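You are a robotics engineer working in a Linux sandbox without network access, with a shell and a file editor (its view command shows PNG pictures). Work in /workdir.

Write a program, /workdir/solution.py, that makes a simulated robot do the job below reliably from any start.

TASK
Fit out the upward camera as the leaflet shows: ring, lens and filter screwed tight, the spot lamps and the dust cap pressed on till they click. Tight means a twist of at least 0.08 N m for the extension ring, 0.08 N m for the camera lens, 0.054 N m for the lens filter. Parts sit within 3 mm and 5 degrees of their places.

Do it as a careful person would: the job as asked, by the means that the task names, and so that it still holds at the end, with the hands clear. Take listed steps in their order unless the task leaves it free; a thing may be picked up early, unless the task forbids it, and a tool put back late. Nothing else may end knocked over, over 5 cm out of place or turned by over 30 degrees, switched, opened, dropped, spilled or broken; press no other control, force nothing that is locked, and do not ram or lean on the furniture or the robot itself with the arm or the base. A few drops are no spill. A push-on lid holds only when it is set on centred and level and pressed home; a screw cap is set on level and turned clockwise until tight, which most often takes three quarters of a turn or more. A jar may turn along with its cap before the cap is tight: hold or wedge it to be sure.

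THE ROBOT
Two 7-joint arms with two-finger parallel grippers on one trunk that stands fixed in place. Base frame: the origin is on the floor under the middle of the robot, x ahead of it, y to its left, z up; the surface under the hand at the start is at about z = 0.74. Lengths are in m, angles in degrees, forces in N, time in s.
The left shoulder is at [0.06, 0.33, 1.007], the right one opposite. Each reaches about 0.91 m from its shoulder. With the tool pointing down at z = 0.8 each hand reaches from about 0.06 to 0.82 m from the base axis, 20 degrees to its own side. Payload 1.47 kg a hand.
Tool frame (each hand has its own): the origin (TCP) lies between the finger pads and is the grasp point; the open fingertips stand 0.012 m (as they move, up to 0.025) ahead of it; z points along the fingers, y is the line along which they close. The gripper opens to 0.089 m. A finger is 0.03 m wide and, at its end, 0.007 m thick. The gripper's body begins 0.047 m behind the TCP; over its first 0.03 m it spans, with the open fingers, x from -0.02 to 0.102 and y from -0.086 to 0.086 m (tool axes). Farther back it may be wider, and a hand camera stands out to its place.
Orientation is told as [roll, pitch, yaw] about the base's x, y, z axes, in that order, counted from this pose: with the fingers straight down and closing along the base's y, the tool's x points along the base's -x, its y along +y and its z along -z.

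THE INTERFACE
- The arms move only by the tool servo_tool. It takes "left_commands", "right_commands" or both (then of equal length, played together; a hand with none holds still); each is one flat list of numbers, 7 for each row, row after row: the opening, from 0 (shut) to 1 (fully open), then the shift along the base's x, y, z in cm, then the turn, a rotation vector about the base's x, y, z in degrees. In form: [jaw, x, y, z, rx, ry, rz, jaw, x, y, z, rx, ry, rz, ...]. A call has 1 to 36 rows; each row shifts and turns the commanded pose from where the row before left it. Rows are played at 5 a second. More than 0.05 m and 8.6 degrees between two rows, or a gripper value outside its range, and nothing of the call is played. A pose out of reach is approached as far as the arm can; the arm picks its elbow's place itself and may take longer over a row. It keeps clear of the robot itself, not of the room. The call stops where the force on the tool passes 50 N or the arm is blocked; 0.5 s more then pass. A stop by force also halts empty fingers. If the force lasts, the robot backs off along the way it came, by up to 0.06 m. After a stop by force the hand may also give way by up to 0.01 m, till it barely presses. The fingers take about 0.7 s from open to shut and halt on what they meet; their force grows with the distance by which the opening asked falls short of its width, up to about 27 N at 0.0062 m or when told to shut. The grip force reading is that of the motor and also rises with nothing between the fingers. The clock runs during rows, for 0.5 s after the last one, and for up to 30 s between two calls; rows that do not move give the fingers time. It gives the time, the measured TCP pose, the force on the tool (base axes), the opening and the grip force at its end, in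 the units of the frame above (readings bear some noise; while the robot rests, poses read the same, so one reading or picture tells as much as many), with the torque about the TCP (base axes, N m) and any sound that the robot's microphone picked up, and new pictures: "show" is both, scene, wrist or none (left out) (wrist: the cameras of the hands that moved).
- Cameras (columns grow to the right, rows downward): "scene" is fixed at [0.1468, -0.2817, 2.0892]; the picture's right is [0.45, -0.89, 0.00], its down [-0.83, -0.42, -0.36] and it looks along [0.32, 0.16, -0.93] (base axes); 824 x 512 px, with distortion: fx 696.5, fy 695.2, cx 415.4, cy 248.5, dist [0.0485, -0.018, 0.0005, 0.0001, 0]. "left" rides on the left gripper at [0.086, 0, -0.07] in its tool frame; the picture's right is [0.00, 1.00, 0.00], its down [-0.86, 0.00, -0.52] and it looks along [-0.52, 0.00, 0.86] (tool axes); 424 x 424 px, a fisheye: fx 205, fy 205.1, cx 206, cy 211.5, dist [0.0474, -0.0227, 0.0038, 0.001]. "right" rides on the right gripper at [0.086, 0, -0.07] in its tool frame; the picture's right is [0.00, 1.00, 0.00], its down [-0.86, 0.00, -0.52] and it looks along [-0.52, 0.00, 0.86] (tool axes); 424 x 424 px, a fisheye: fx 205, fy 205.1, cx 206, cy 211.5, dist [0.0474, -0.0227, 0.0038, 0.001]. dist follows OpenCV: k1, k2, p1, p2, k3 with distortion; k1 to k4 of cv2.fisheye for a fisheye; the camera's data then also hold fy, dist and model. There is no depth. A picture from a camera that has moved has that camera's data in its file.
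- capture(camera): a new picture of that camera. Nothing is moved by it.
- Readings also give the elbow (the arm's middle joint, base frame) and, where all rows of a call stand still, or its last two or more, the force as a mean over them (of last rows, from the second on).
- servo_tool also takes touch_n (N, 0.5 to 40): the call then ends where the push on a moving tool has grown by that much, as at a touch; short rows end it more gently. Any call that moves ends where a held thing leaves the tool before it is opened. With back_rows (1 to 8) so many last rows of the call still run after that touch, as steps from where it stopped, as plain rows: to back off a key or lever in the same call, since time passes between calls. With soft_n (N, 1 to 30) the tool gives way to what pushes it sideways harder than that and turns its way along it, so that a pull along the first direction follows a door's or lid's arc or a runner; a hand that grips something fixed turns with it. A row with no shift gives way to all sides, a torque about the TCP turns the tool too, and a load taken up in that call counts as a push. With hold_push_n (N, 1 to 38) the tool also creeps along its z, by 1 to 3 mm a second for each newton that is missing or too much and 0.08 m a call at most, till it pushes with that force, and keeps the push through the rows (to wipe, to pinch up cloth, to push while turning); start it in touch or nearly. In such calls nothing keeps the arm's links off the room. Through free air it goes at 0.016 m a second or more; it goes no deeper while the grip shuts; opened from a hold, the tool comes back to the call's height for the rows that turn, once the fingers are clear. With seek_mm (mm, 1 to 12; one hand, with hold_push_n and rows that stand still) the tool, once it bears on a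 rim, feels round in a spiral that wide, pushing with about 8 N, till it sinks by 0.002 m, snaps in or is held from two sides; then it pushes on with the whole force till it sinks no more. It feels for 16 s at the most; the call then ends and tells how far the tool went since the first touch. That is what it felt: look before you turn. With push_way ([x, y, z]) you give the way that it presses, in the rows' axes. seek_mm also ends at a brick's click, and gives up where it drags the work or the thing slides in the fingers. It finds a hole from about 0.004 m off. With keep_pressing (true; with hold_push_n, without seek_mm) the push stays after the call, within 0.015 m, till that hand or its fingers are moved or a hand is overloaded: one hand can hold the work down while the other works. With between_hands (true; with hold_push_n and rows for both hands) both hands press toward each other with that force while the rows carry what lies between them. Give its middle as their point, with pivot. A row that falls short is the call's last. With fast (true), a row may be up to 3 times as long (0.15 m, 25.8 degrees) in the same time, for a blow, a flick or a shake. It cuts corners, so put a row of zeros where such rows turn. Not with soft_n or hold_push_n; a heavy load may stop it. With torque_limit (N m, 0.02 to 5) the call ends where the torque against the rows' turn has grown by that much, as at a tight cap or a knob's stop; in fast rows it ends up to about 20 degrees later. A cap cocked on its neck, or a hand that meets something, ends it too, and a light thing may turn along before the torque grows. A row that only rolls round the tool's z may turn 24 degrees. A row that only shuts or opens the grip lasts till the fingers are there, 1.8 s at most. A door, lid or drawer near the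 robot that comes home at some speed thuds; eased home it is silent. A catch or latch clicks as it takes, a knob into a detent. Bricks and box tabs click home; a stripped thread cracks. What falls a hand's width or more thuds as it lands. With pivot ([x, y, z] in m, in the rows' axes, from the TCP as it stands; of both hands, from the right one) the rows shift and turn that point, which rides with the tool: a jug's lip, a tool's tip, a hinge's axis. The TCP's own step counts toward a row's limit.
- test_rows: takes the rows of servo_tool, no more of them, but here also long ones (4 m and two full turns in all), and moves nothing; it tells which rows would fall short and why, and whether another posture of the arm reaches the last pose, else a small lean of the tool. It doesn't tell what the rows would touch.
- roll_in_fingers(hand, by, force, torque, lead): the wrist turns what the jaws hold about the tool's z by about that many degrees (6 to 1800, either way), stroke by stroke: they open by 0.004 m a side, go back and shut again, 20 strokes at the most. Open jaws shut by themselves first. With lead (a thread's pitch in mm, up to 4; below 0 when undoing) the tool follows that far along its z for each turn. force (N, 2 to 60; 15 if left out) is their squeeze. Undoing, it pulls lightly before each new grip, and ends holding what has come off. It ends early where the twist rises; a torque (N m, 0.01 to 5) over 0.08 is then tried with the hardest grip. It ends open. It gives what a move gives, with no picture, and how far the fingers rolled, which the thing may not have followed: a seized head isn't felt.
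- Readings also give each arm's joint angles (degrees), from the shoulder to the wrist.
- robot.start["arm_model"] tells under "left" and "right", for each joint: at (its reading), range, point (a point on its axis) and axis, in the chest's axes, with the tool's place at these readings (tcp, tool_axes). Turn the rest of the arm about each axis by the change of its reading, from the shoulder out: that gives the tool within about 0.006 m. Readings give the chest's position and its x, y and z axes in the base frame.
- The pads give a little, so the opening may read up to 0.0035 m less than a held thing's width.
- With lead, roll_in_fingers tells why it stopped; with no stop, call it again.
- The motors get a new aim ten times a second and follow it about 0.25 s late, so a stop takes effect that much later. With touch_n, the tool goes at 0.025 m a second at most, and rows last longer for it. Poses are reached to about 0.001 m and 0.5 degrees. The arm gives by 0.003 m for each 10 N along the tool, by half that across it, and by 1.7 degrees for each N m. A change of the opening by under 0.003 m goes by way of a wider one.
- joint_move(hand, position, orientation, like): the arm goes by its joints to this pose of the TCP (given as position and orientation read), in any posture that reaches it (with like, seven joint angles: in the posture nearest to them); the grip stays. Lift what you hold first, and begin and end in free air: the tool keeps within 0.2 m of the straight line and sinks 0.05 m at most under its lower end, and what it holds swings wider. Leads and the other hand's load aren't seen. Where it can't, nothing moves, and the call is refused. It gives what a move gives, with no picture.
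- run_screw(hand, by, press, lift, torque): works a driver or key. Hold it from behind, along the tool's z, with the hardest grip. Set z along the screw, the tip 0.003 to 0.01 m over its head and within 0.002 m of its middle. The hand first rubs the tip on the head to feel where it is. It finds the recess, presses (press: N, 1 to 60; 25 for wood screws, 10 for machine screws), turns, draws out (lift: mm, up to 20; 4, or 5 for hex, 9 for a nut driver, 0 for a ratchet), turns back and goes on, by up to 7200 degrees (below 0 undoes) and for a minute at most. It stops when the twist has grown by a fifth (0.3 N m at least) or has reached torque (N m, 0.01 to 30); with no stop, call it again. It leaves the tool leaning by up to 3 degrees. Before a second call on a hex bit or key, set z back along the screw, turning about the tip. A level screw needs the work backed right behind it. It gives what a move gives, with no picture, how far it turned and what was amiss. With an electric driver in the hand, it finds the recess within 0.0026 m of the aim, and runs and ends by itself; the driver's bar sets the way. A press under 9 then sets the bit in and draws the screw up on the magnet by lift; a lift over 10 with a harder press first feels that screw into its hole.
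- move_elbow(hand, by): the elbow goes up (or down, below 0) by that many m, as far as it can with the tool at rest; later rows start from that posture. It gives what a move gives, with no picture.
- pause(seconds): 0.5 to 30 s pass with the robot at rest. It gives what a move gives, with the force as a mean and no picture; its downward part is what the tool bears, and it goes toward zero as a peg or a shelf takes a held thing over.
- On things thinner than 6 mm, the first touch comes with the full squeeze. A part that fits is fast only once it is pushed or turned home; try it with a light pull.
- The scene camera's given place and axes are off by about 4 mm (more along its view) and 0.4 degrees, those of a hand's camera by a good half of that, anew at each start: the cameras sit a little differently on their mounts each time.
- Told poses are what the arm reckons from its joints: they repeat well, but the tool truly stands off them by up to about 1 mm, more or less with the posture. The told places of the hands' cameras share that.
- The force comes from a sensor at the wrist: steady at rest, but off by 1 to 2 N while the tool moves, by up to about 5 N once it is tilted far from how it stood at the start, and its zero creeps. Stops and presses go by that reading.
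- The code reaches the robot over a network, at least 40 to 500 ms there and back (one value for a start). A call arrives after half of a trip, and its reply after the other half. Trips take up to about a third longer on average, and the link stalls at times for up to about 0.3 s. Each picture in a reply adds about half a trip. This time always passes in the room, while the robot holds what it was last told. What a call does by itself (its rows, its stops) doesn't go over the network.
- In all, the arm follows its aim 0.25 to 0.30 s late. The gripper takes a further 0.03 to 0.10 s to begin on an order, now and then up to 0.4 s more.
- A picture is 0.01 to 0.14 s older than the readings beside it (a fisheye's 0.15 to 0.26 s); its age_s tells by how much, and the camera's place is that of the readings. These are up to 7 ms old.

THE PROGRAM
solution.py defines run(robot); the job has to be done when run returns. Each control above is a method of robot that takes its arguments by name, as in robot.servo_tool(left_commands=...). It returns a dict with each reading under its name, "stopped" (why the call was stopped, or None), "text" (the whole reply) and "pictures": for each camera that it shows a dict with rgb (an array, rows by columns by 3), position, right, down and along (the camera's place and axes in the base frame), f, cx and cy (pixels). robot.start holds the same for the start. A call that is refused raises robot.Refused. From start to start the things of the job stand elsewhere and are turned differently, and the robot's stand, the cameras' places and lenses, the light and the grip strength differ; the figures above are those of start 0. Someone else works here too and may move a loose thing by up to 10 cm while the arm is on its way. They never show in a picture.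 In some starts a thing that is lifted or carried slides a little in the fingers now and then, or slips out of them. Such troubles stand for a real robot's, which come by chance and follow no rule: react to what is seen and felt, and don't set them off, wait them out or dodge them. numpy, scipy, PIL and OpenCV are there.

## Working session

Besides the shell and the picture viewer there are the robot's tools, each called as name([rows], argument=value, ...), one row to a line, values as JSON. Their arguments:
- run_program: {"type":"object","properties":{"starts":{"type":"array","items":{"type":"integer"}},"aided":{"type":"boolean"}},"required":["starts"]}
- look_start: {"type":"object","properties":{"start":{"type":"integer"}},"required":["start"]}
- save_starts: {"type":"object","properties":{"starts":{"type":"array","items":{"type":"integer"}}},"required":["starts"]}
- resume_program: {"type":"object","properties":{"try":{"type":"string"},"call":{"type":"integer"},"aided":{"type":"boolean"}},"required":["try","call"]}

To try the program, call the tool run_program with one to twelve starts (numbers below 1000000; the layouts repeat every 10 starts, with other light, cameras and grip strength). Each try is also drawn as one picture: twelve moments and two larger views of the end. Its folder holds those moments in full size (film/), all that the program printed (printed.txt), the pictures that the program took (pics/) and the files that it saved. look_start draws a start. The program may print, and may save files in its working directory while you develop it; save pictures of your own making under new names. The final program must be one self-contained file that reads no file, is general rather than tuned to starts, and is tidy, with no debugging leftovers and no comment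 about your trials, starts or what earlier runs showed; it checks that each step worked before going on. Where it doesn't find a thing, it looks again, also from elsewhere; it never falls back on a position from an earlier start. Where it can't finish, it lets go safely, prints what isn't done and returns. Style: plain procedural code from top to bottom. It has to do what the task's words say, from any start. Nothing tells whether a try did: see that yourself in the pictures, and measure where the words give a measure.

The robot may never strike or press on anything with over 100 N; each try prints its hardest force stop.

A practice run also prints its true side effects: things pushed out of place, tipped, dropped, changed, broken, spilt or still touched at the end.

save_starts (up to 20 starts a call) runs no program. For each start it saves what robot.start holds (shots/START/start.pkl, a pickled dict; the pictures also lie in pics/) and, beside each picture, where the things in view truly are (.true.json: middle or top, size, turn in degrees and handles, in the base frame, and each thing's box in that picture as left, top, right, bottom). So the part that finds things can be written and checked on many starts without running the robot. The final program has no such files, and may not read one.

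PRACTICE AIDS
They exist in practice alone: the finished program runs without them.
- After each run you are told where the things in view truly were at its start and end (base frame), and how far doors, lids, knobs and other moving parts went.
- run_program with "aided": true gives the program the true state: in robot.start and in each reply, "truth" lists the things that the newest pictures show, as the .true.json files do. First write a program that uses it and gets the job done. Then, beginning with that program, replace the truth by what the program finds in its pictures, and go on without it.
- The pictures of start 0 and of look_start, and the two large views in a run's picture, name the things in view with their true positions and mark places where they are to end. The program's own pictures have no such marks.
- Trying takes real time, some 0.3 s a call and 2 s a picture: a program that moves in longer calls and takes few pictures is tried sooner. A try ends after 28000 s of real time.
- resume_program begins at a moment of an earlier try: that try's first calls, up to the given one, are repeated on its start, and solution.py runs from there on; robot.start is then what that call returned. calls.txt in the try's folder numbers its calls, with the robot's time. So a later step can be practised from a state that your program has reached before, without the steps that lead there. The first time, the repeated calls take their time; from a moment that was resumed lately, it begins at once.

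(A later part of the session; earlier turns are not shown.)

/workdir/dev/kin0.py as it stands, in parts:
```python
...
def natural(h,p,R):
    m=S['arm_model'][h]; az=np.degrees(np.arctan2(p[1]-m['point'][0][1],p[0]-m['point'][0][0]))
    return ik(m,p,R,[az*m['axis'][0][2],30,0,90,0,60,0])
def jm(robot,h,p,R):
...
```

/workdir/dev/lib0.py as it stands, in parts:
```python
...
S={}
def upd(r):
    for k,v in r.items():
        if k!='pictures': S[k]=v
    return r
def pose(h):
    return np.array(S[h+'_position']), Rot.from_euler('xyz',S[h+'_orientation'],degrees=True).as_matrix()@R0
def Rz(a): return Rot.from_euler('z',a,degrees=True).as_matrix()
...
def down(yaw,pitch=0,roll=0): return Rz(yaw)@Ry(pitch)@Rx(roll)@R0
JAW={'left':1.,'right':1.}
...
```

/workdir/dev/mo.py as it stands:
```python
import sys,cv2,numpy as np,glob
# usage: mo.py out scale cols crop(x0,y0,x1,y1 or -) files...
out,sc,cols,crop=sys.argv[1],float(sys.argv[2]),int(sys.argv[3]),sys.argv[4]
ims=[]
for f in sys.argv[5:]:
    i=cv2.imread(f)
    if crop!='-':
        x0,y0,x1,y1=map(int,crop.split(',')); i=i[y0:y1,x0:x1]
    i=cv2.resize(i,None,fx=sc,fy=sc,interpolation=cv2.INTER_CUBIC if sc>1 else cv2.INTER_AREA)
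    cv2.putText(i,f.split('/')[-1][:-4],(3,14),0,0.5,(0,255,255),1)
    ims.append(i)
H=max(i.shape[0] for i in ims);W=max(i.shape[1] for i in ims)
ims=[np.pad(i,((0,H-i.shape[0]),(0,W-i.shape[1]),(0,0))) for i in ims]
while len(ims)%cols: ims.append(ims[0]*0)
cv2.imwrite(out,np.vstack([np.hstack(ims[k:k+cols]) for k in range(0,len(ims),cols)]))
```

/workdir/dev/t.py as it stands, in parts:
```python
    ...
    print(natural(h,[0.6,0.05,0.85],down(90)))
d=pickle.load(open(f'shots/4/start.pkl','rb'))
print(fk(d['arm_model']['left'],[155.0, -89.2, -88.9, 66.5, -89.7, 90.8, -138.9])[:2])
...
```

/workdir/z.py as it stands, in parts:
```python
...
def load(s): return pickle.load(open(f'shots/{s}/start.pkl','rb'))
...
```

View /workdir/v/a.png

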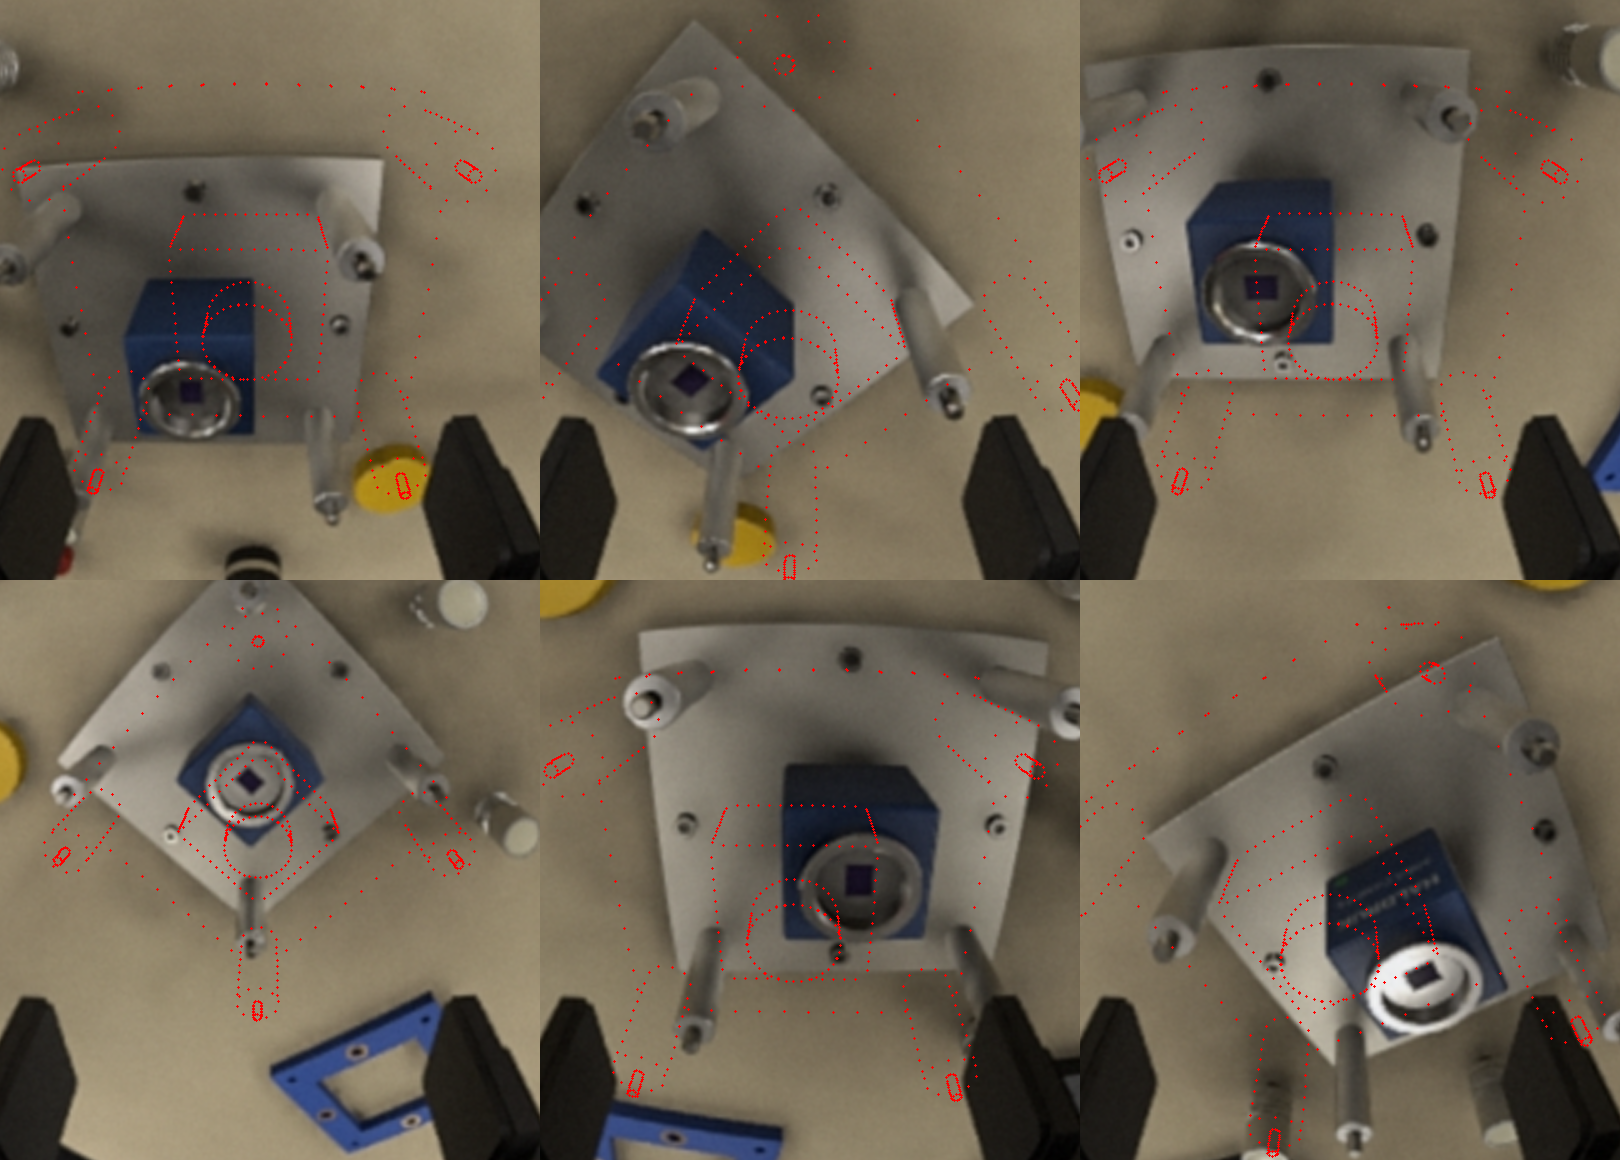

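```bash
cd /workdir; sed -i 's/^g0=.*/g0=np.array([0.6395,0.0903,0,0.067,0.008,0.021,0.052,0.017,0.060,0.052,0.007,0.064,0.003,0.074,0.013])/' dev/geo.py; python3 dev/geo.py | tail -4
```

```text
2 0.2732638605910181
2 0.2738907585443853
[ 0.0016 -0.0007 -0.0034 -0.0019 -0.0044 -0.0035]
{'x': 639.65, 'y': 89.96, 'yaw': -1.62, 'ph': 69.38, 'pt': 8.7, 'bh': 21.46, 'bt': 54.11, 'mr': 17.12, 'mt': 62.08, 'pxy': 51.93, 'pr': 6.78, 'pz': 62.95, 'nr': 2.88, 'nz': 70.07, 'mi': 17.21}
```

View /workdir/v/a.png

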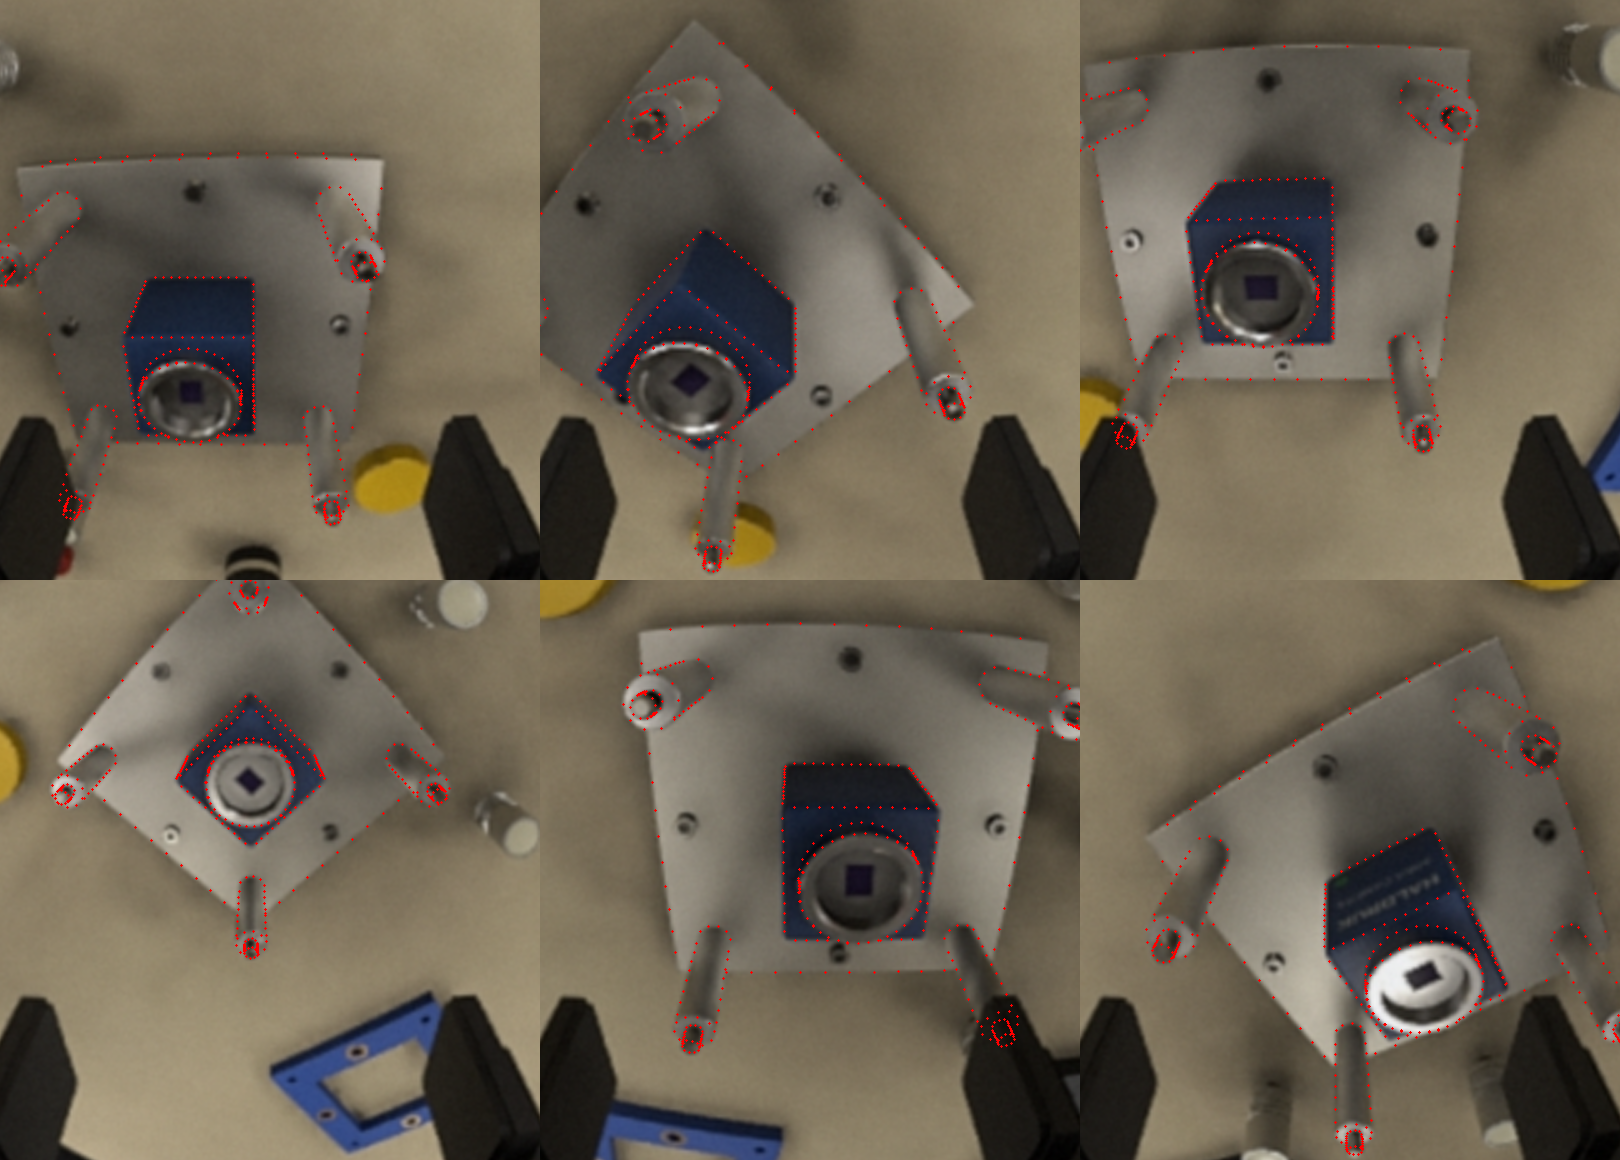

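```bash
cd /workdir; cat > dev/lib1.py <<'E'
CMD={}
def cmd(h):
    if h not in CMD: CMD[h]=pose(h)
    return CMD[h]
def mv(robot,h,p=None,R=None,jaw=None,step=0.03,ang=8,settle=0,**kw):
    if jaw is not None: JAW[h]=jaw
    p0,Rc=cmd(h); p=p0 if p is None else np.array(p,float); R=Rc if R is None else R
    d=p-p0; rv=Rot.from_matrix(R@Rc.T).as_rotvec(degrees=True)
    n=int(max(1,np.ceil(np.linalg.norm(d)/step),np.ceil(np.linalg.norm(rv)/ang)))
    rs=[[JAW[h],*(d*100/n),*(rv/n)]]*n+[[JAW[h],0,0,0,0,0,0]]*settle
    CMD[h]=(p,R)
    for i in range(0,len(rs),36):
        r=upd(robot.servo_tool(**{h+'_commands':[float(x) for q in rs[i:i+36] for x in q]},**kw))
        if r['stopped']:
            u=np.clip((pose(h)[0]-p0)@d/(d@d),0,1) if d@d>1e-7 else 0
            CMD[h]=(p0+u*d,Rc if np.linalg.norm(rv)<1 else pose(h)[1]); break
    if 'hold_push_n' in kw or 'soft_n' in kw: CMD[h]=(pose(h)[0],CMD[h][1])
    return r
def jmv(robot,h,p,R):
    jm(robot,h,p,R); CMD[h]=(np.array(p,float),R)
def extra(r):
    print('   >>',[l for l in r['text'].split('\n') if not l.startswith(('t:','left_','right_','chest','left joints','right joints'))])
def brief(h,tag=''):
    print(tag,'t',S['t'],S[h+'_position'],S[h+'_orientation'],'F',S[h+'_ft_force'],'T',S[h+'_torque'],'w',S[h+'_grip_width'],S[h+'_finger_force'])
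def truth(robot,h,name):
    r=robot.capture(camera=h)
    T=[t for t in r['truth'] if t['name']==name]
    for t in T: print('   TRUE',name,t['centre'],t['yaw'],t['tilt'],t['foot_top_z'])
    return T
E
cat > dev/e3.py <<'E'
def run(robot):
    upd(robot.start)
    h='left'; B=np.array([0.6397,0.090])
    top=0.802
    for name,xy,zt,H,tq in [('extension ring',(0.637,0.336),0.007,0.018,0.11),('camera lens',(0.6195,0.267),0.025,0.048,0.11),('lens filter',(0.757,0.268),0.006,0.015,0.075)]:
        z=0.74+zt+0.0245
        R=down(90 if name!='lens filter' else 60)
        mv(robot,h,jaw=0.6)
        jmv(robot,h,[*xy,0.86],R); mv(robot,h,[*xy,z],settle=2); brief(h,'at')
        r=mv(robot,h,jaw=0); brief(h,'grip'); extra(r)
        mv(robot,h,[*xy,0.87]); 
        jmv(robot,h,[*B,0.94],down(180)); truth(robot,h,name)
        zc=top+zt+0.0245
        mv(robot,h,[*B,zc+0.006],settle=3); brief(h,'above'); truth(robot,h,name)
        r=mv(robot,h,[*B,zc-0.012],step=0.001,touch_n=4); brief(h,'touch'); extra(r); print('foot z',S[h+'_position'][2]-zt-0.0245)
        truth(robot,h,name)
        for k in range(4):
            r=upd(robot.roll_in_fingers(hand=h,by=360,force=15,torque=tq,lead=1.0)); brief(h,'roll'); extra(r)
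            T=truth(robot,h,name)
            if 'twist' in r['text'] : break
        CMD.pop(h)
        top=T[0]['foot_top_z'][1]
        mv(robot,h,jaw=0.6); mv(robot,h,cmd(h)[0]+[0,0,0.07])
E
cat dev/lib0.py dev/kin0.py dev/lib1.py dev/e3.py > solution.py
```

```text
(no output)
```

run_program(starts=[4], aided=true)

```text
start 4: the program ran to its end; ended at 262 s after 61 calls; force stops 0; side effects: none; picture: runs/005_start4/film.png
truly, at the start (base frame, m): lamp frame middle [0.539, -0.153, 0.746], turned -102.0 degrees; extension ring middle [0.637, 0.336, 0.749], turned 177.0 degrees; camera lens middle [0.619, 0.267, 0.764], turned -138.0 degrees; lens filter middle [0.757, 0.268, 0.747], turned 36.0 degrees; spot lamp middle [0.753, 0.084, 0.763], turned 41.0 degrees; spot lamp middle [0.715, 0.187, 0.763], turned 76.0 degrees; spot lamp middle [0.725, -0.199, 0.763], turned -95.0 degrees; spot lamp middle [0.713, -0.019, 0.763], turned 35.0 degrees; dust cap middle [0.543, 0.19, 0.746], turned -126.0 degrees
truly, at the end (base frame, m): lamp frame middle [0.539, -0.153, 0.746], turned -102.0 degrees; extension ring middle [0.64, 0.09, 0.807], turned -84.0 degrees; camera lens middle [0.703, 0.322, 0.764], turned -120.0 degrees; lens filter middle [0.639, 0.087, 0.824], turned 153.0 degrees; spot lamp middle [0.753, 0.084, 0.763], turned 41.0 degrees; spot lamp middle [0.715, 0.187, 0.763], turned 76.0 degrees; spot lamp middle [0.725, -0.199, 0.763], turned -95.0 degrees; spot lamp middle [0.713, -0.019, 0.763], turned 35.0 degrees; dust cap middle [0.543, 0.19, 0.746], turned -126.0 degrees; lamp holder middle [0.78, -0.15, 0.748], turned -90.0 degrees; leaflet middle [0.973, 0.086, 0.873], turned -91.0 degrees
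-0.05, 0.07, 0.0] w 0.0 22.7
   >> ['fingers rolled: 0.0', 'strokes: 0', 'stopped: the jaws are shut, and hold nothing']
   TRUE camera lens [0.703, 0.322, 0.764] -120.0 0 [0.74, 0.788]
roll t 131.7 [0.6397, 0.0895, 0.8544] [-0.1, 0.0, -179.9] F [0.7, 0.3, -0.1] T [-0.05, 0.1, 0.0] w 0.0 22.3
   >> ['fingers rolled: 0.0', 'strokes: 0', 'stopped: the jaws are shut, and hold nothing']
   TRUE camera lens [0.703, 0.322, 0.764] -120.0 0 [0.74, 0.788]
jm [ 5.000e+00  5.640e+01  1.000e-01  4.930e+01 -1.000e-01  7.420e+01
 -1.149e+02]
 t 139.0 [0.7569, 0.2674, 0.8602] [0.1, 0.0, 60.1] F [0.5, 0.1, -0.3] T [-0.02, 0.07, 0.0] w 0.0528 0.0
at t 140.7 [0.7571, 0.2679, 0.7704] [0.2, 0.0, 60.1] F [0.3, 0.3, -0.1] T [-0.06, 0.05, 0.0] w 0.0528 0.0
grip t 141.8 [0.757, 0.2679, 0.7704] [0.2, 0.0, 60.1] F [0.5, 0.4, -0.1] T [-0.07, 0.08, 0.0] w 0.0355 27.7
   >> []
jm [22.5 32.7 -0.  76.3  0.  71.  22.5]
 t 147.0 [0.6397, 0.0903, 0.9403] [0.0, -0.1, 179.8] F [0.6, 0.5, -0.4] T [-0.08, 0.1, 0.0] w 0.0355 28.2
   TRUE lens filter [0.639, 0.09, 0.917] 156.0 0 [0.909, 0.925]
above t 149.4 [0.6436, 0.089, 0.8428] [0.3, 0.9, 179.8] F [-4.8, 3.4, 24.7] T [0.06, 0.18, 0.04] w 0.0355 27.8
   TRUE lens filter [0.643, 0.088, 0.823] 155.0 1 [0.816, 0.831]
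touch t 152.0 [0.644, 0.0891, 0.8393] [0.3, 1.0, 179.8] F [-0.7, 1.1, 1.9] T [-0.04, 0.1, 0.01] w 0.0355 28.2
   >> ["stopped in row 9 (left hand): the force on the tool changed by as much as was asked; the commanded pose now lies on the row's line, as far along as the tool got"]
foot z 0.8088000000000001
   TRUE lens filter [0.643, 0.089, 0.824] 155.0 1 [0.816, 0.831]
roll t 173.2 [0.6414, 0.0879, 0.8406] [-0.5, -0.8, -0.5] F [0.5, 0.7, -0.1] T [-0.11, 0.08, 0.0] w 0.0521 0.1
   >> ['fingers rolled: 360.0', 'strokes: 3']
   TRUE lens filter [0.641, 0.087, 0.824] 154.0 0 [0.816, 0.831]
roll t 202.1 [0.6407, 0.0892, 0.8407] [-0.5, -0.8, -0.5] F [0.4, 0.8, -0.3] T [-0.12, 0.06, 0.0] w 0.0523 0.0
   >> ['fingers rolled: 360.0', 'strokes: 3']
   TRUE lens filter [0.64, 0.089, 0.824] 153.0 0 [0.816, 0.831]
roll t 230.3 [0.6392, 0.088, 0.8415] [-0.7, -0.6, -0.5] F [0.6, 0.6, -0.2] T [-0.1, 0.09, -0.01] w 0.0523 0.0
   >> ['fingers rolled: 360.0', 'strokes: 3']
   TRUE lens filter [0.639, 0.087, 0.824] 153.0 0 [0.816, 0.831]
roll t 259.1 [0.6392, 0.0874, 0.843] [-0.8, -0.6, -0.8] F [0.4, 0.7, -0.5] T [-0.1, 0.06, 0.0] w 0.0523 0.1
   >> ['fingers rolled: 360.0', 'strokes: 3']
   TRUE lens filter [0.639, 0.087, 0.824] 153.0 0 [0.816, 0.831]
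```

```bash
cd /workdir; grep -v '^jm' $(ls -d runs/* | tail -1)/printed.txt | cut -c1-420
```

```text
 t 4.0 [0.637, 0.3362, 0.8599] [0.0, 0.2, 89.9] F [0.6, 0.9, 0.2] T [-0.1, 0.1, 0.01] w 0.0528 0.0
at t 5.7 [0.6367, 0.3355, 0.771] [-0.1, -0.1, 89.9] F [0.2, 0.1, 0.3] T [-0.02, 0.03, 0.0] w 0.0528 0.0
grip t 7.0 [0.6368, 0.3355, 0.7711] [-0.2, -0.1, 89.9] F [0.2, 0.3, 0.2] T [-0.05, 0.02, 0.0] w 0.0319 28.1
   >> []
 t 11.6 [0.64, 0.0899, 0.9395] [-0.1, -0.1, 179.8] F [0.3, 0.3, -0.3] T [-0.03, 0.04, 0.0] w 0.0319 28.4
   TRUE extension ring [0.639, 0.089, 0.918] -93.0 0 [0.909, 0.927]
above t 13.9 [0.6393, 0.0899, 0.8394] [-0.1, 0.0, 179.7] F [0.3, 0.3, -0.6] T [-0.03, 0.04, 0.0] w 0.0319 28.1
   TRUE extension ring [0.638, 0.089, 0.817] -93.0 0 [0.808, 0.826]
touch t 17.3 [0.64, 0.0905, 0.8318] [-0.1, 0.0, 179.7] F [0.5, 0.7, 0.3] T [-0.04, 0.03, 0.0] w 0.0319 27.8
   >> ["stopped in row 12 (left hand): the force on the tool changed by as much as was asked; the commanded pose now lies on the row's line, as far along as the tool got"]
foot z 0.8003
   TRUE extension ring [0.64, 0.09, 0.809] -90.0 0 [0.8, 0.819]
roll t 37.4 [0.64, 0.0901, 0.8312] [0.1, -0.3, 0.0] F [0.3, 0.3, 0.0] T [-0.04, 0.05, 0.0] w 0.048 0.1
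   >> ['fingers rolled: 360.0', 'strokes: 3']
   TRUE extension ring [0.64, 0.09, 0.809] -90.0 0 [0.8, 0.818]
roll t 66.4 [0.6401, 0.0902, 0.8302] [0.0, -0.1, 0.3] F [0.2, 0.6, 0.0] T [-0.09, 0.04, 0.0] w 0.048 0.0
   >> ['fingers rolled: 360.0', 'strokes: 3']
   TRUE extension ring [0.64, 0.09, 0.808] -89.0 0 [0.799, 0.817]
roll t 102.9 [0.6398, 0.0898, 0.8301] [-0.3, -0.2, 65.5] F [0.1, 0.3, 0.0] T [-0.05, 0.02, 0.0] w 0.048 0.0
   >> ['fingers rolled: 315.0', 'strokes: 4', 'stopped: the twist at the wrist rose to the torque asked for']
   TRUE extension ring [0.64, 0.09, 0.807] -84.0 0 [0.798, 0.816]
 -8.360e+01]
 t 107.9 [0.6194, 0.2686, 0.8601] [0.2, 0.2, 90.1] F [0.6, 0.3, -0.1] T [-0.03, 0.09, 0.01] w 0.0533 0.1
at t 109.6 [0.6194, 0.2671, 0.7895] [-0.1, -0.1, 90.1] F [0.2, 0.6, -0.1] T [-0.09, 0.04, 0.0] w 0.0533 0.0
grip t 110.9 [0.6194, 0.2671, 0.7894] [-0.1, -0.1, 90.1] F [0.1, 0.4, 0.1] T [-0.06, 0.02, 0.0] w 0.0 23.2
   >> []
 t 115.1 [0.64, 0.0897, 0.9401] [-0.1, 0.0, -179.8] F [0.4, 0.6, 0.0] T [-0.1, 0.06, 0.0] w 0.0 23.2
   TRUE camera lens [0.703, 0.322, 0.764] -120.0 0 [0.74, 0.788]
above t 117.2 [0.6395, 0.0904, 0.8715] [-0.1, 0.0, -179.9] F [0.4, 0.4, 0.0] T [-0.07, 0.07, 0.0] w 0.0 22.6
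   TRUE camera lens [0.703, 0.322, 0.764] -120.0 0 [0.74, 0.788]
touch t 122.0 [0.6397, 0.0896, 0.8542] [-0.1, 0.0, -179.9] F [0.5, 0.4, 0.1] T [-0.06, 0.08, 0.0] w 0.0 23.0
   >> []
foot z 0.8047
   TRUE camera lens [0.703, 0.322, 0.764] -120.0 0 [0.74, 0.788]
roll t 124.4 [0.6398, 0.0896, 0.8544] [-0.1, 0.0, -179.9] F [0.6, 0.1, -0.1] T [-0.02, 0.1, 0.01] w 0.0 22.6
   >> ['fingers rolled: 0.0', 'strokes: 0', 'stopped: the jaws are shut, and hold nothing']
   TRUE camera lens [0.703, 0.322, 0.764] -120.0 0 [0.74, 0.788]
roll t 126.9 [0.6398, 0.0896, 0.8544] [-0.1, 0.0, -179.9] F [0.5, 0.0, 0.1] T [-0.01, 0.08, 0.0] w 0.0 23.1
   >> ['fingers rolled: 0.0', 'strokes: 0', 'stopped: the jaws are shut, and hold nothing']
   TRUE camera lens [0.703, 0.322, 0.764] -120.0 0 [0.74, 0.788]
roll t 129.3 [0.6397, 0.0895, 0.8544] [-0.1, 0.0, -179.9] F [0.4, 0.3, 0.0] T [-0.05, 0.07, 0.0] w 0.0 22.7
   >> ['fingers rolled: 0.0', 'strokes: 0', 'stopped: the jaws are shut, and hold nothing']
   TRUE camera lens [0.703, 0.322, 0.764] -120.0 0 [0.74, 0.788]
roll t 131.7 [0.6397, 0.0895, 0.8544] [-0.1, 0.0, -179.9] F [0.7, 0.3, -0.1] T [-0.05, 0.1, 0.0] w 0.0 22.3
   >> ['fingers rolled: 0.0', 'strokes: 0', 'stopped: the jaws are shut, and hold nothing']
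   TRUE camera lens [0.703, 0.322, 0.764] -120.0 0 [0.74, 0.788]
 -1.149e+02]
 t 139.0 [0.7569, 0.2674, 0.8602] [0.1, 0.0, 60.1] F [0.5, 0.1, -0.3] T [-0.02, 0.07, 0.0] w 0.0528 0.0
at t 140.7 [0.7571, 0.2679, 0.7704] [0.2, 0.0, 60.1] F [0.3, 0.3, -0.1] T [-0.06, 0.05, 0.0] w 0.0528 0.0
grip t 141.8 [0.757, 0.2679, 0.7704] [0.2, 0.0, 60.1] F [0.5, 0.4, -0.1] T [-0.07, 0.08, 0.0] w 0.0355 27.7
   >> []
 t 147.0 [0.6397, 0.0903, 0.9403] [0.0, -0.1, 179.8] F [0.6, 0.5, -0.4] T [-0.08, 0.1, 0.0] w 0.0355 28.2
   TRUE lens filter [0.639, 0.09, 0.917] 156.0 0 [0.909, 0.925]
above t 149.4 [0.6436, 0.089, 0.8428] [0.3, 0.9, 179.8] F [-4.8, 3.4, 24.7] T [0.06, 0.18, 0.04] w 0.0355 27.8
   TRUE lens filter [0.643, 0.088, 0.823] 155.0 1 [0.816, 0.831]
touch t 152.0 [0.644, 0.0891, 0.8393] [0.3, 1.0, 179.8] F [-0.7, 1.1, 1.9] T [-0.04, 0.1, 0.01] w 0.0355 28.2
   >> ["stopped in row 9 (left hand): the force on the tool changed by as much as was asked; the commanded pose now lies on the row's line, as far along as the tool got"]
foot z 0.8088000000000001
   TRUE lens filter [0.643, 0.089, 0.824] 155.0 1 [0.816, 0.831]
roll t 173.2 [0.6414, 0.0879, 0.8406] [-0.5, -0.8, -0.5] F [0.5, 0.7, -0.1] T [-0.11, 0.08, 0.0] w 0.0521 0.1
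   >> ['fingers rolled: 360.0', 'strokes: 3']
   TRUE lens filter [0.641, 0.087, 0.824] 154.0 0 [0.816, 0.831]
roll t 202.1 [0.6407, 0.0892, 0.8407] [-0.5, -0.8, -0.5] F [0.4, 0.8, -0.3] T [-0.12, 0.06, 0.0] w 0.0523 0.0
   >> ['fingers rolled: 360.0', 'strokes: 3']
   TRUE lens filter [0.64, 0.089, 0.824] 153.0 0 [0.816, 0.831]
roll t 230.3 [0.6392, 0.088, 0.8415] [-0.7, -0.6, -0.5] F [0.6, 0.6, -0.2] T [-0.1, 0.09, -0.01] w 0.0523 0.0
   >> ['fingers rolled: 360.0', 'strokes: 3']
   TRUE lens filter [0.639, 0.087, 0.824] 153.0 0 [0.816, 0.831]
roll t 259.1 [0.6392, 0.0874, 0.843] [-0.8, -0.6, -0.8] F [0.4, 0.7, -0.5] T [-0.1, 0.06, 0.0] w 0.0523 0.1
   >> ['fingers rolled: 360.0', 'strokes: 3']
   TRUE lens filter [0.639, 0.087, 0.824] 153.0 0 [0.816, 0.831]
```

```bash
cd /workdir; sed -n 12,32p runs/005_start4/calls.txt | tr '\n' ';'; python3 - <<'E'
import pickle
d=pickle.load(open('shots/4/start.pkl','rb'))
open('dev/armmodel.py','w').write('ARM_MODEL='+repr(d['arm_model'])+'\n')
E
cat > dev/e4.py <<'E'
def run(robot):
    upd(robot.start); print(list(robot.start)); S.setdefault('arm_model',ARM_MODEL)
    h='left'; B=np.array([0.640,0.090])
    top=0.816
    for name,xy,zt,H,tq in [('camera lens',(0.703,0.322),0.025,0.048,0.11),('lens filter',(0.757,0.268),0.006,0.015,0.075)]:
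        z=0.74+zt+0.0245
        R=down(90 if name!='lens filter' else 60)
        mv(robot,h,jaw=0.6)
        jmv(robot,h,[*xy,0.86],R); mv(robot,h,[*xy,z],settle=2); brief(h,'at')
        r=mv(robot,h,jaw=0); brief(h,'grip'); extra(r)
        mv(robot,h,[*xy,0.90]); 
        jmv(robot,h,[*B,0.94],down(180)); truth(robot,h,name)
        zc=top+zt+0.0245
        mv(robot,h,[*B,zc+0.006],settle=3); brief(h,'above'); truth(robot,h,name)
        r=mv(robot,h,[*B,zc-0.012],step=0.001,touch_n=4); brief(h,'touch'); extra(r); print('foot z',S[h+'_position'][2]-zt-0.0245)
        truth(robot,h,name)
        for k in range(2):
            r=upd(robot.roll_in_fingers(hand=h,by=1500,force=15,torque=tq,lead=0.8)); brief(h,'roll'); extra(r)
            T=truth(robot,h,name)
            if 'twist' in r['text'] : break
        CMD.pop(h)
        top=T[0]['foot_top_z'][1]
        mv(robot,h,jaw=0.6); mv(robot,h,cmd(h)[0]+[0,0,0.07])
    jmv(robot,h,[0.45,0.4,0.95],down(180))
E
cat dev/lib0.py dev/kin0.py dev/lib1.py dev/armmodel.py dev/e4.py > solution.py
```

```text
12 37.4 s roll_in_fingers;13 37.6 s capture;14 66.4 s roll_in_fingers;15 66.5 s capture;16 102.9 s roll_in_fingers;17 103.1 s capture;18 104.2 s servo_tool;19 105.7 s servo_tool;20 106.5 s servo_tool;21 107.9 s joint_move;22 109.6 s servo_tool;23 110.9 s servo_tool;24 112.2 s servo_tool;25 115.1 s joint_move;26 115.3 s capture;27 117.2 s servo_tool;28 117.4 s capture;29 122.0 s servo_tool;30 122.1 s capture;31 124.4 s roll_in_fingers;32 124.6 s capture;
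```

resume_program(try="005_start4", call=24, aided=true)

```text
start 4: the program ran to its end; ended at 297 s after 31 calls; force stops 0; side effects: none; picture: runs/006_start4/film.png
truly, at the start (base frame, m): lamp frame middle [0.539, -0.153, 0.746], turned -102.0 degrees; extension ring middle [0.637, 0.336, 0.749], turned 177.0 degrees; camera lens middle [0.619, 0.267, 0.764], turned -138.0 degrees; lens filter middle [0.757, 0.268, 0.747], turned 36.0 degrees; spot lamp middle [0.753, 0.084, 0.763], turned 41.0 degrees; spot lamp middle [0.715, 0.187, 0.763], turned 76.0 degrees; spot lamp middle [0.725, -0.199, 0.763], turned -95.0 degrees; spot lamp middle [0.713, -0.019, 0.763], turned 35.0 degrees; dust cap middle [0.543, 0.19, 0.746], turned -126.0 degrees
truly, at the end (base frame, m): lamp frame middle [0.539, -0.153, 0.746], turned -102.0 degrees; extension ring middle [0.64, 0.09, 0.807], turned -90.0 degrees; camera lens middle [0.64, 0.09, 0.836], turned -36.0 degrees; lens filter middle [0.64, 0.09, 0.865], turned 153.0 degrees; spot lamp middle [0.753, 0.084, 0.763], turned 41.0 degrees; spot lamp middle [0.715, 0.187, 0.763], turned 76.0 degrees; spot lamp middle [0.725, -0.199, 0.763], turned -95.0 degrees; spot lamp middle [0.713, -0.019, 0.763], turned 35.0 degrees; dust cap middle [0.543, 0.19, 0.746], turned -126.0 degrees
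11, 0.09, 0.01] w 0.036 28.0
   TRUE camera lens [0.64, 0.089, 0.915] -30.0 0 [0.891, 0.939]
above t 124.5 [0.6395, 0.0899, 0.8711] [-0.1, 0.1, 179.8] F [0.6, 0.1, -0.9] T [-0.02, 0.09, 0.01] w 0.036 28.3
   TRUE camera lens [0.64, 0.09, 0.846] -30.0 0 [0.822, 0.87]
touch t 127.4 [0.6399, 0.0902, 0.864] [-0.2, 0.0, 179.9] F [0.3, 1.0, 0.0] T [-0.02, 0.13, 0.0] w 0.036 28.1
   >> ["stopped in row 10 (left hand): the force on the tool changed by as much as was asked; the commanded pose now lies on the row's line, as far along as the tool got"]
foot z 0.8145
   TRUE camera lens [0.64, 0.09, 0.839] -30.0 0 [0.815, 0.863]
roll t 199.6 [0.6401, 0.0903, 0.8622] [0.5, -0.2, 61.7] F [0.6, 0.9, -0.3] T [-0.14, 0.08, 0.0] w 0.054 0.0
   >> ['fingers rolled: 1050.0', 'strokes: 8', 'stopped: the twist at the wrist rose to the torque asked for']
   TRUE camera lens [0.64, 0.09, 0.836] -24.0 0 [0.812, 0.86]
jm [ 5.000e+00  5.640e+01  1.000e-01  4.930e+01 -1.000e-01  7.420e+01
 -1.149e+02]
 t 204.5 [0.7573, 0.2686, 0.8592] [0.1, -0.1, 60.0] F [0.3, 1.1, -0.7] T [-0.16, 0.05, 0.0] w 0.054 0.0
at t 206.2 [0.7569, 0.2678, 0.7703] [0.0, -0.2, 60.0] F [0.5, 0.8, -0.1] T [-0.13, 0.08, 0.0] w 0.054 0.1
grip t 208.0 [0.757, 0.2678, 0.7705] [0.0, -0.2, 60.0] F [0.3, 0.8, -0.2] T [-0.11, 0.05, -0.01] w 0.0355 28.0
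   >> []
jm [22.5 32.8 -0.  76.2  0.  71.  22.5]
 t 214.9 [0.6394, 0.0896, 0.9402] [-0.1, 0.1, 179.8] F [0.5, 1.0, -0.4] T [-0.14, 0.07, 0.0] w 0.0355 27.8
   TRUE lens filter [0.639, 0.089, 0.917] 156.0 1 [0.909, 0.925]
above t 216.8 [0.6398, 0.0898, 0.8969] [-0.1, 0.1, 179.8] F [0.4, 0.5, -0.4] T [-0.08, 0.06, 0.0] w 0.0355 27.7
   TRUE lens filter [0.64, 0.09, 0.874] 156.0 1 [0.866, 0.882]
touch t 219.4 [0.6403, 0.0903, 0.8899] [-0.1, 0.2, 179.8] F [1.1, 1.7, -0.2] T [-0.15, 0.06, 0.0] w 0.0355 27.9
   >> ["stopped in row 9 (left hand): the force on the tool changed by as much as was asked; the commanded pose now lies on the row's line, as far along as the tool got"]
foot z 0.8594
   TRUE lens filter [0.64, 0.09, 0.867] 156.0 0 [0.86, 0.875]
roll t 292.0 [0.6404, 0.0912, 0.8877] [-0.3, 0.3, 56.5] F [0.5, 0.7, -0.2] T [-0.1, 0.07, 0.0] w 0.0535 0.1
   >> ['fingers rolled: 1050.0', 'strokes: 8', 'stopped: the twist at the wrist rose to the torque asked for']
   TRUE lens filter [0.64, 0.09, 0.865] 153.0 0 [0.857, 0.872]
jm [-10.2 -12.9   0.  133.4   0.   59.4 -10.2]
 t 296.9 [0.4495, 0.4002, 0.9493] [0.3, 0.0, -179.9] F [0.3, 1.2, -0.6] T [-0.17, 0.05, 0.0] w 0.0535 0.0
```

```bash
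cd /workdir; grep -v '^jm' $(ls -d runs/* | tail -1)/printed.txt | cut -c1-520 | head -18; tail -2 $(ls -d runs/* | tail -1)/calls.txt
```

```text
['stopped', 'text', 't', 'left_position', 'left_orientation', 'left_ft_force', 'left_torque', 'left_grip_width', 'left_finger_force', 'left_joint angles', 'left_elbow', 'right_position', 'right_orientation', 'right_ft_force', 'right_torque', 'right_grip_width', 'right_finger_force', 'right_joint angles', 'right_elbow', "left joints allow a turn about the tool's z of", 'chest position', 'chest axes', 'truth', 'pictures', 'arm_model']
 t 114.8 [0.7028, 0.3224, 0.86] [0.0, -0.1, 90.1] F [0.2, 0.4, -0.3] T [-0.06, 0.03, 0.01] w 0.0528 0.0
at t 116.5 [0.703, 0.3221, 0.7891] [-0.1, -0.1, 90.1] F [0.3, 0.5, 0.0] T [-0.07, 0.05, 0.0] w 0.0528 0.1
grip t 117.6 [0.7029, 0.3221, 0.7893] [-0.1, -0.1, 90.1] F [-0.1, 0.4, 0.0] T [-0.07, 0.06, 0.0] w 0.036 28.0
   >> []
 t 122.3 [0.6398, 0.0899, 0.9401] [-0.1, 0.1, 179.9] F [0.6, 0.7, -0.6] T [-0.11, 0.09, 0.01] w 0.036 28.0
   TRUE camera lens [0.64, 0.089, 0.915] -30.0 0 [0.891, 0.939]
above t 124.5 [0.6395, 0.0899, 0.8711] [-0.1, 0.1, 179.8] F [0.6, 0.1, -0.9] T [-0.02, 0.09, 0.01] w 0.036 28.3
   TRUE camera lens [0.64, 0.09, 0.846] -30.0 0 [0.822, 0.87]
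touch t 127.4 [0.6399, 0.0902, 0.864] [-0.2, 0.0, 179.9] F [0.3, 1.0, 0.0] T [-0.02, 0.13, 0.0] w 0.036 28.1
   >> ["stopped in row 10 (left hand): the force on the tool changed by as much as was asked; the commanded pose now lies on the row's line, as far along as the tool got"]
foot z 0.8145
   TRUE camera lens [0.64, 0.09, 0.839] -30.0 0 [0.815, 0.863]
roll t 199.6 [0.6401, 0.0903, 0.8622] [0.5, -0.2, 61.7] F [0.6, 0.9, -0.3] T [-0.14, 0.08, 0.0] w 0.054 0.0
   >> ['fingers rolled: 1050.0', 'strokes: 8', 'stopped: the twist at the wrist rose to the torque asked for']
   TRUE camera lens [0.64, 0.09, 0.836] -24.0 0 [0.812, 0.86]
 -1.149e+02]
 t 204.5 [0.7573, 0.2686, 0.8592] [0.1, -0.1, 60.0] F [0.3, 1.1, -0.7] T [-0.16, 0.05, 0.0] w 0.054 0.0
54 294.4 s servo_tool
55 296.9 s joint_move
```

```bash
cd /workdir; sed -n 30,55p runs/006_start4/calls.txt | tr '\n' ';'; cat > dev/e5.py <<'E'
def run(robot):
    upd(robot.start)
    h='left'
    mv(robot,h,jaw=0); brief(h,'grip')
    a=0
    for k in range(40):
        da=2 if k<20 else 4
        a+=da
        r=mv(robot,h,R=Rz(-da)@cmd(h)[1],settle=3)
        if k==0: print(r['text'])
        ts=[S[h+'_torque'][2]]
        ex=[l for l in r['text'].split('\n') if not l.startswith(('t:','left_','right_','chest','left joints','right joints'))]
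        for i in range(2): upd(robot.pause(seconds=0.5)); ts.append(S[h+'_torque'][2])
        y=''
        if k%4==3:
            y=[t['yaw'] for t in robot.capture(camera=h)['truth'] if t['name'] in('extension ring','camera lens','lens filter')]
        print(a,S[h+'_orientation'][2],ts,S[h+'_ft_force'],y,ex or '')
        if any('crack' in e for e in ex): break
E
cat dev/lib0.py dev/kin0.py dev/lib1.py dev/e5.py > solution.py
```

```text
30 122.3 s joint_move;31 122.5 s capture;32 124.5 s servo_tool;33 124.6 s capture;34 127.4 s servo_tool;35 127.5 s capture;36 199.6 s roll_in_fingers;37 199.8 s capture;38 200.7 s servo_tool;39 202.0 s servo_tool;40 202.9 s servo_tool;41 204.5 s joint_move;42 206.2 s servo_tool;43 208.0 s servo_tool;44 210.5 s servo_tool;45 214.9 s joint_move;46 215.0 s capture;47 216.8 s servo_tool;48 216.9 s capture;49 219.4 s servo_tool;50 219.6 s capture;51 292.0 s roll_in_fingers;52 292.1 s capture;53 293.1 s servo_tool;54 294.4 s servo_tool;55 296.9 s joint_move;
```

resume_program(try="006_start4", call=52, aided=true)

```text
start 4: the program ran to its end; ended at 447 s after 131 calls; force stops 0; side effects: uc filter is still touched; picture: runs/007_start4/film.png
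truly, at the start (base frame, m): lamp frame middle [0.539, -0.153, 0.746], turned -102.0 degrees; extension ring middle [0.637, 0.336, 0.749], turned 177.0 degrees; camera lens middle [0.619, 0.267, 0.764], turned -138.0 degrees; lens filter middle [0.757, 0.268, 0.747], turned 36.0 degrees; spot lamp middle [0.753, 0.084, 0.763], turned 41.0 degrees; spot lamp middle [0.715, 0.187, 0.763], turned 76.0 degrees; spot lamp middle [0.725, -0.199, 0.763], turned -95.0 degrees; spot lamp middle [0.713, -0.019, 0.763], turned 35.0 degrees; dust cap middle [0.543, 0.19, 0.746], turned -126.0 degrees
truly, at the end (base frame, m): lamp frame middle [0.539, -0.153, 0.746], turned -102.0 degrees; extension ring middle [0.64, 0.09, 0.807], turned -90.0 degrees; camera lens middle [0.64, 0.09, 0.836], turned -36.0 degrees; lens filter middle [0.64, 0.09, 0.865], turned 144.0 degrees; spot lamp middle [0.753, 0.084, 0.763], turned 41.0 degrees; spot lamp middle [0.715, 0.187, 0.763], turned 76.0 degrees; spot lamp middle [0.725, -0.199, 0.763], turned -95.0 degrees; spot lamp middle [0.713, -0.019, 0.763], turned 35.0 degrees; dust cap middle [0.543, 0.19, 0.746], turned -126.0 degrees; lamp holder middle [0.78, -0.15, 0.748], turned -90.0 degrees; leaflet middle [0.973, 0.086, 0.873], turned -91.0 degrees
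09, 0.08, 0.08] [0.4, 0.7, -0.1]  
4 52.9 [0.08, 0.08, 0.08] [0.5, 0.7, -0.4]  
6 51.0 [0.08, 0.08, 0.07] [0.5, 0.8, -0.2]  
8 49.0 [0.08, 0.08, 0.07] [0.5, 0.8, -0.2] [-90.0, -36.0, 145.0] 
10 47.2 [0.36, 0.36, 0.34] [0.6, 0.8, -0.1]  
12 45.4 [0.48, 0.46, 0.4] [1.1, 1.6, -0.1]  
14 43.7 [0.53, 0.51, 0.5] [-0.9, 0.0, -0.1]  
16 41.6 [0.55, 0.55, 0.51] [2.0, 1.8, -0.1] [-90.0, -36.0, 144.0] 
18 39.4 [0.53, 0.52, 0.48] [-0.1, 0.6, 0.1]  
20 37.7 [0.5, 0.5, 0.5] [1.0, 1.0, -0.1]  
22 35.4 [0.48, 0.48, 0.45] [-0.5, 0.4, -0.1]  
24 33.6 [0.43, 0.42, 0.42] [1.1, 1.2, 0.1] [-90.0, -36.0, 144.0] 
26 31.3 [0.35, 0.31, 0.33] [0.1, 0.5, 0.1]  
28 29.3 [0.42, 0.38, 0.35] [1.4, 0.8, 0.0]  
30 27.5 [0.47, 0.46, 0.45] [-0.9, -0.2, 0.1]  
32 25.4 [0.55, 0.55, 0.54] [2.0, 0.5, 0.1] [-90.0, -36.0, 144.0] 
34 23.7 [0.55, 0.51, 0.49] [-1.3, 0.2, 0.2]  
36 21.4 [0.54, 0.53, 0.5] [1.5, 0.9, 0.2]  
38 19.4 [0.52, 0.51, 0.52] [-0.1, 0.8, 0.0]  
40 17.2 [0.46, 0.45, 0.43] [-1.5, -0.8, 0.0] [-90.0, -36.0, 144.0] 
44 13.2 [0.35, 0.33, 0.32] [2.9, 0.3, 0.0]  
48 9.4 [0.46, 0.45, 0.44] [-0.4, 0.7, 0.1]  
52 5.6 [0.6, 0.57, 0.55] [2.4, -0.9, 0.2]  
56 1.3 [0.48, 0.47, 0.47] [1.5, -1.3, 0.1] [-90.0, -36.0, 144.0] 
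60 -2.6 [0.4, 0.4, 0.39] [0.3, -1.7, 0.0]  
64 -6.8 [0.38, 0.35, 0.34] [0.7, 0.4, 0.1]  
68 -10.5 [0.5, 0.47, 0.42] [-0.9, -1.3, 0.0]  
72 -14.0 [0.64, 0.61, 0.63] [2.1, -2.0, 0.1] [-90.0, -36.0, 144.0] 
76 -18.5 [0.43, 0.41, 0.42] [0.4, -0.1, 0.2]  
80 -22.7 [0.33, 0.32, 0.33] [-0.6, -1.9, 0.1]  
84 -26.6 [0.46, 0.45, 0.43] [-0.6, -1.8, 0.0]  
88 -30.3 [0.55, 0.52, 0.5] [0.8, -0.2, 0.0] [-90.0, -36.0, 144.0] 
92 -34.8 [0.46, 0.45, 0.43] [-1.7, -0.6, 0.1]  
96 -38.8 [0.37, 0.36, 0.36] [-1.6, -0.6, 0.5]  
100 -43.0 [0.37, 0.35, 0.35] [-1.9, -1.0, -0.1]  
104 -46.6 [0.46, 0.44, 0.44] [-1.7, -0.5, -0.1] [-90.0, -36.0, 144.0] 
108 -50.7 [0.33, 0.33, 0.32] [-2.9, -0.6, 0.2]  
112 -50.7 [0.32, 0.31, 0.31] [-2.9, -0.5, 0.2]  ['left hand out of reach, approached as far as the arm can: row 1 (row 1: joint 7 at its end (1 is at the shoulder); short by 0.0 m and 4.0 degrees)']
116 -50.7 [0.3, 0.3, 0.29] [-2.7, -0.5, 0.3]  ['left hand out of reach, approached as far as the arm can: row 1 (row 1: joint 7 at its end (1 is at the shoulder); short by 0.0 m and 4.0 degrees)']
120 -50.7 [0.29, 0.28, 0.28] [-2.7, -0.5, 0.4] [-90.0, -36.0, 144.0] ['left hand out of reach, approached as far as the arm can: row 1 (row 1: joint 7 at its end (1 is at the shoulder); short by 0.0 m and 4.0 degrees)']
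```

```bash
cd /workdir; grep -v '^jm' $(ls -d runs/* | tail -1)/printed.txt | cut -c1-200 | head -30
```

```text
grip t 293.5 [0.6404, 0.0913, 0.8878] [-0.3, 0.3, 56.5] F [0.4, 0.8, -0.2] T [-0.13, 0.06, 0.01] w 0.0355 28.0
t: 295.0
left_position: [0.6404, 0.0913, 0.8878]
left_orientation: [-0.3, 0.3, 54.7]
left_ft_force: [0.3, 0.8, -0.3]
left_mean force: [0.26, 0.66, -0.32]
left_torque: [-0.14, 0.06, 0.09]
left_grip_width: 0.0355
left_finger_force: 27.8
left_joint angles: [5.0, 36.8, 23.6, 81.6, -15.1, 64.5, -94.4]
left_elbow: [0.271, 0.2899, 1.213]
right_position: [0.3762, -0.1061, 1.1103]
right_orientation: [-0.1, 0.1, 0.0]
right_ft_force: [0.3, -0.3, 0.3]
right_mean force: [0.28, -0.19, 0.33]
right_torque: [0.05, 0.05, -0.01]
right_grip_width: 0.0888
right_finger_force: 0.1
right_joint angles: [46.4, -17.2, -9.1, 110.7, -2.7, 86.3, -142.2]
right_elbow: [0.0401, -0.3619, 1.302]
left joints allow a turn about the tool's z of: [90.0, -290.0]
chest position: [-0.0, -0.0002, 1.007]
chest axes: [[1.0, 0.0, 0.0], [0.0, 1.0, 0.0], [0.0, 0.0, 1.0]]
2 54.7 [0.09, 0.08, 0.08] [0.4, 0.7, -0.1]  
4 52.9 [0.08, 0.08, 0.08] [0.5, 0.7, -0.4]  
6 51.0 [0.08, 0.08, 0.07] [0.5, 0.8, -0.2]  
8 49.0 [0.08, 0.08, 0.07] [0.5, 0.8, -0.2] [-90.0, -36.0, 145.0] 
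10 47.2 [0.36, 0.36, 0.34] [0.6, 0.8, -0.1]  
12 45.4 [0.48, 0.46, 0.4] [1.1, 1.6, -0.1]  
14 43.7 [0.53, 0.51, 0.5] [-0.9, 0.0, -0.1]  
```

```bash
cd /workdir; P=runs/004_start4/pics; python3 dev/mo.py v/a.png 1.3 3 0,20,424,350 $(ls $P/*right.png | sed -n 2,7p) $(ls $P/*left.png | sed -n '11p;13p;16p')
```

```text
(no output)
```

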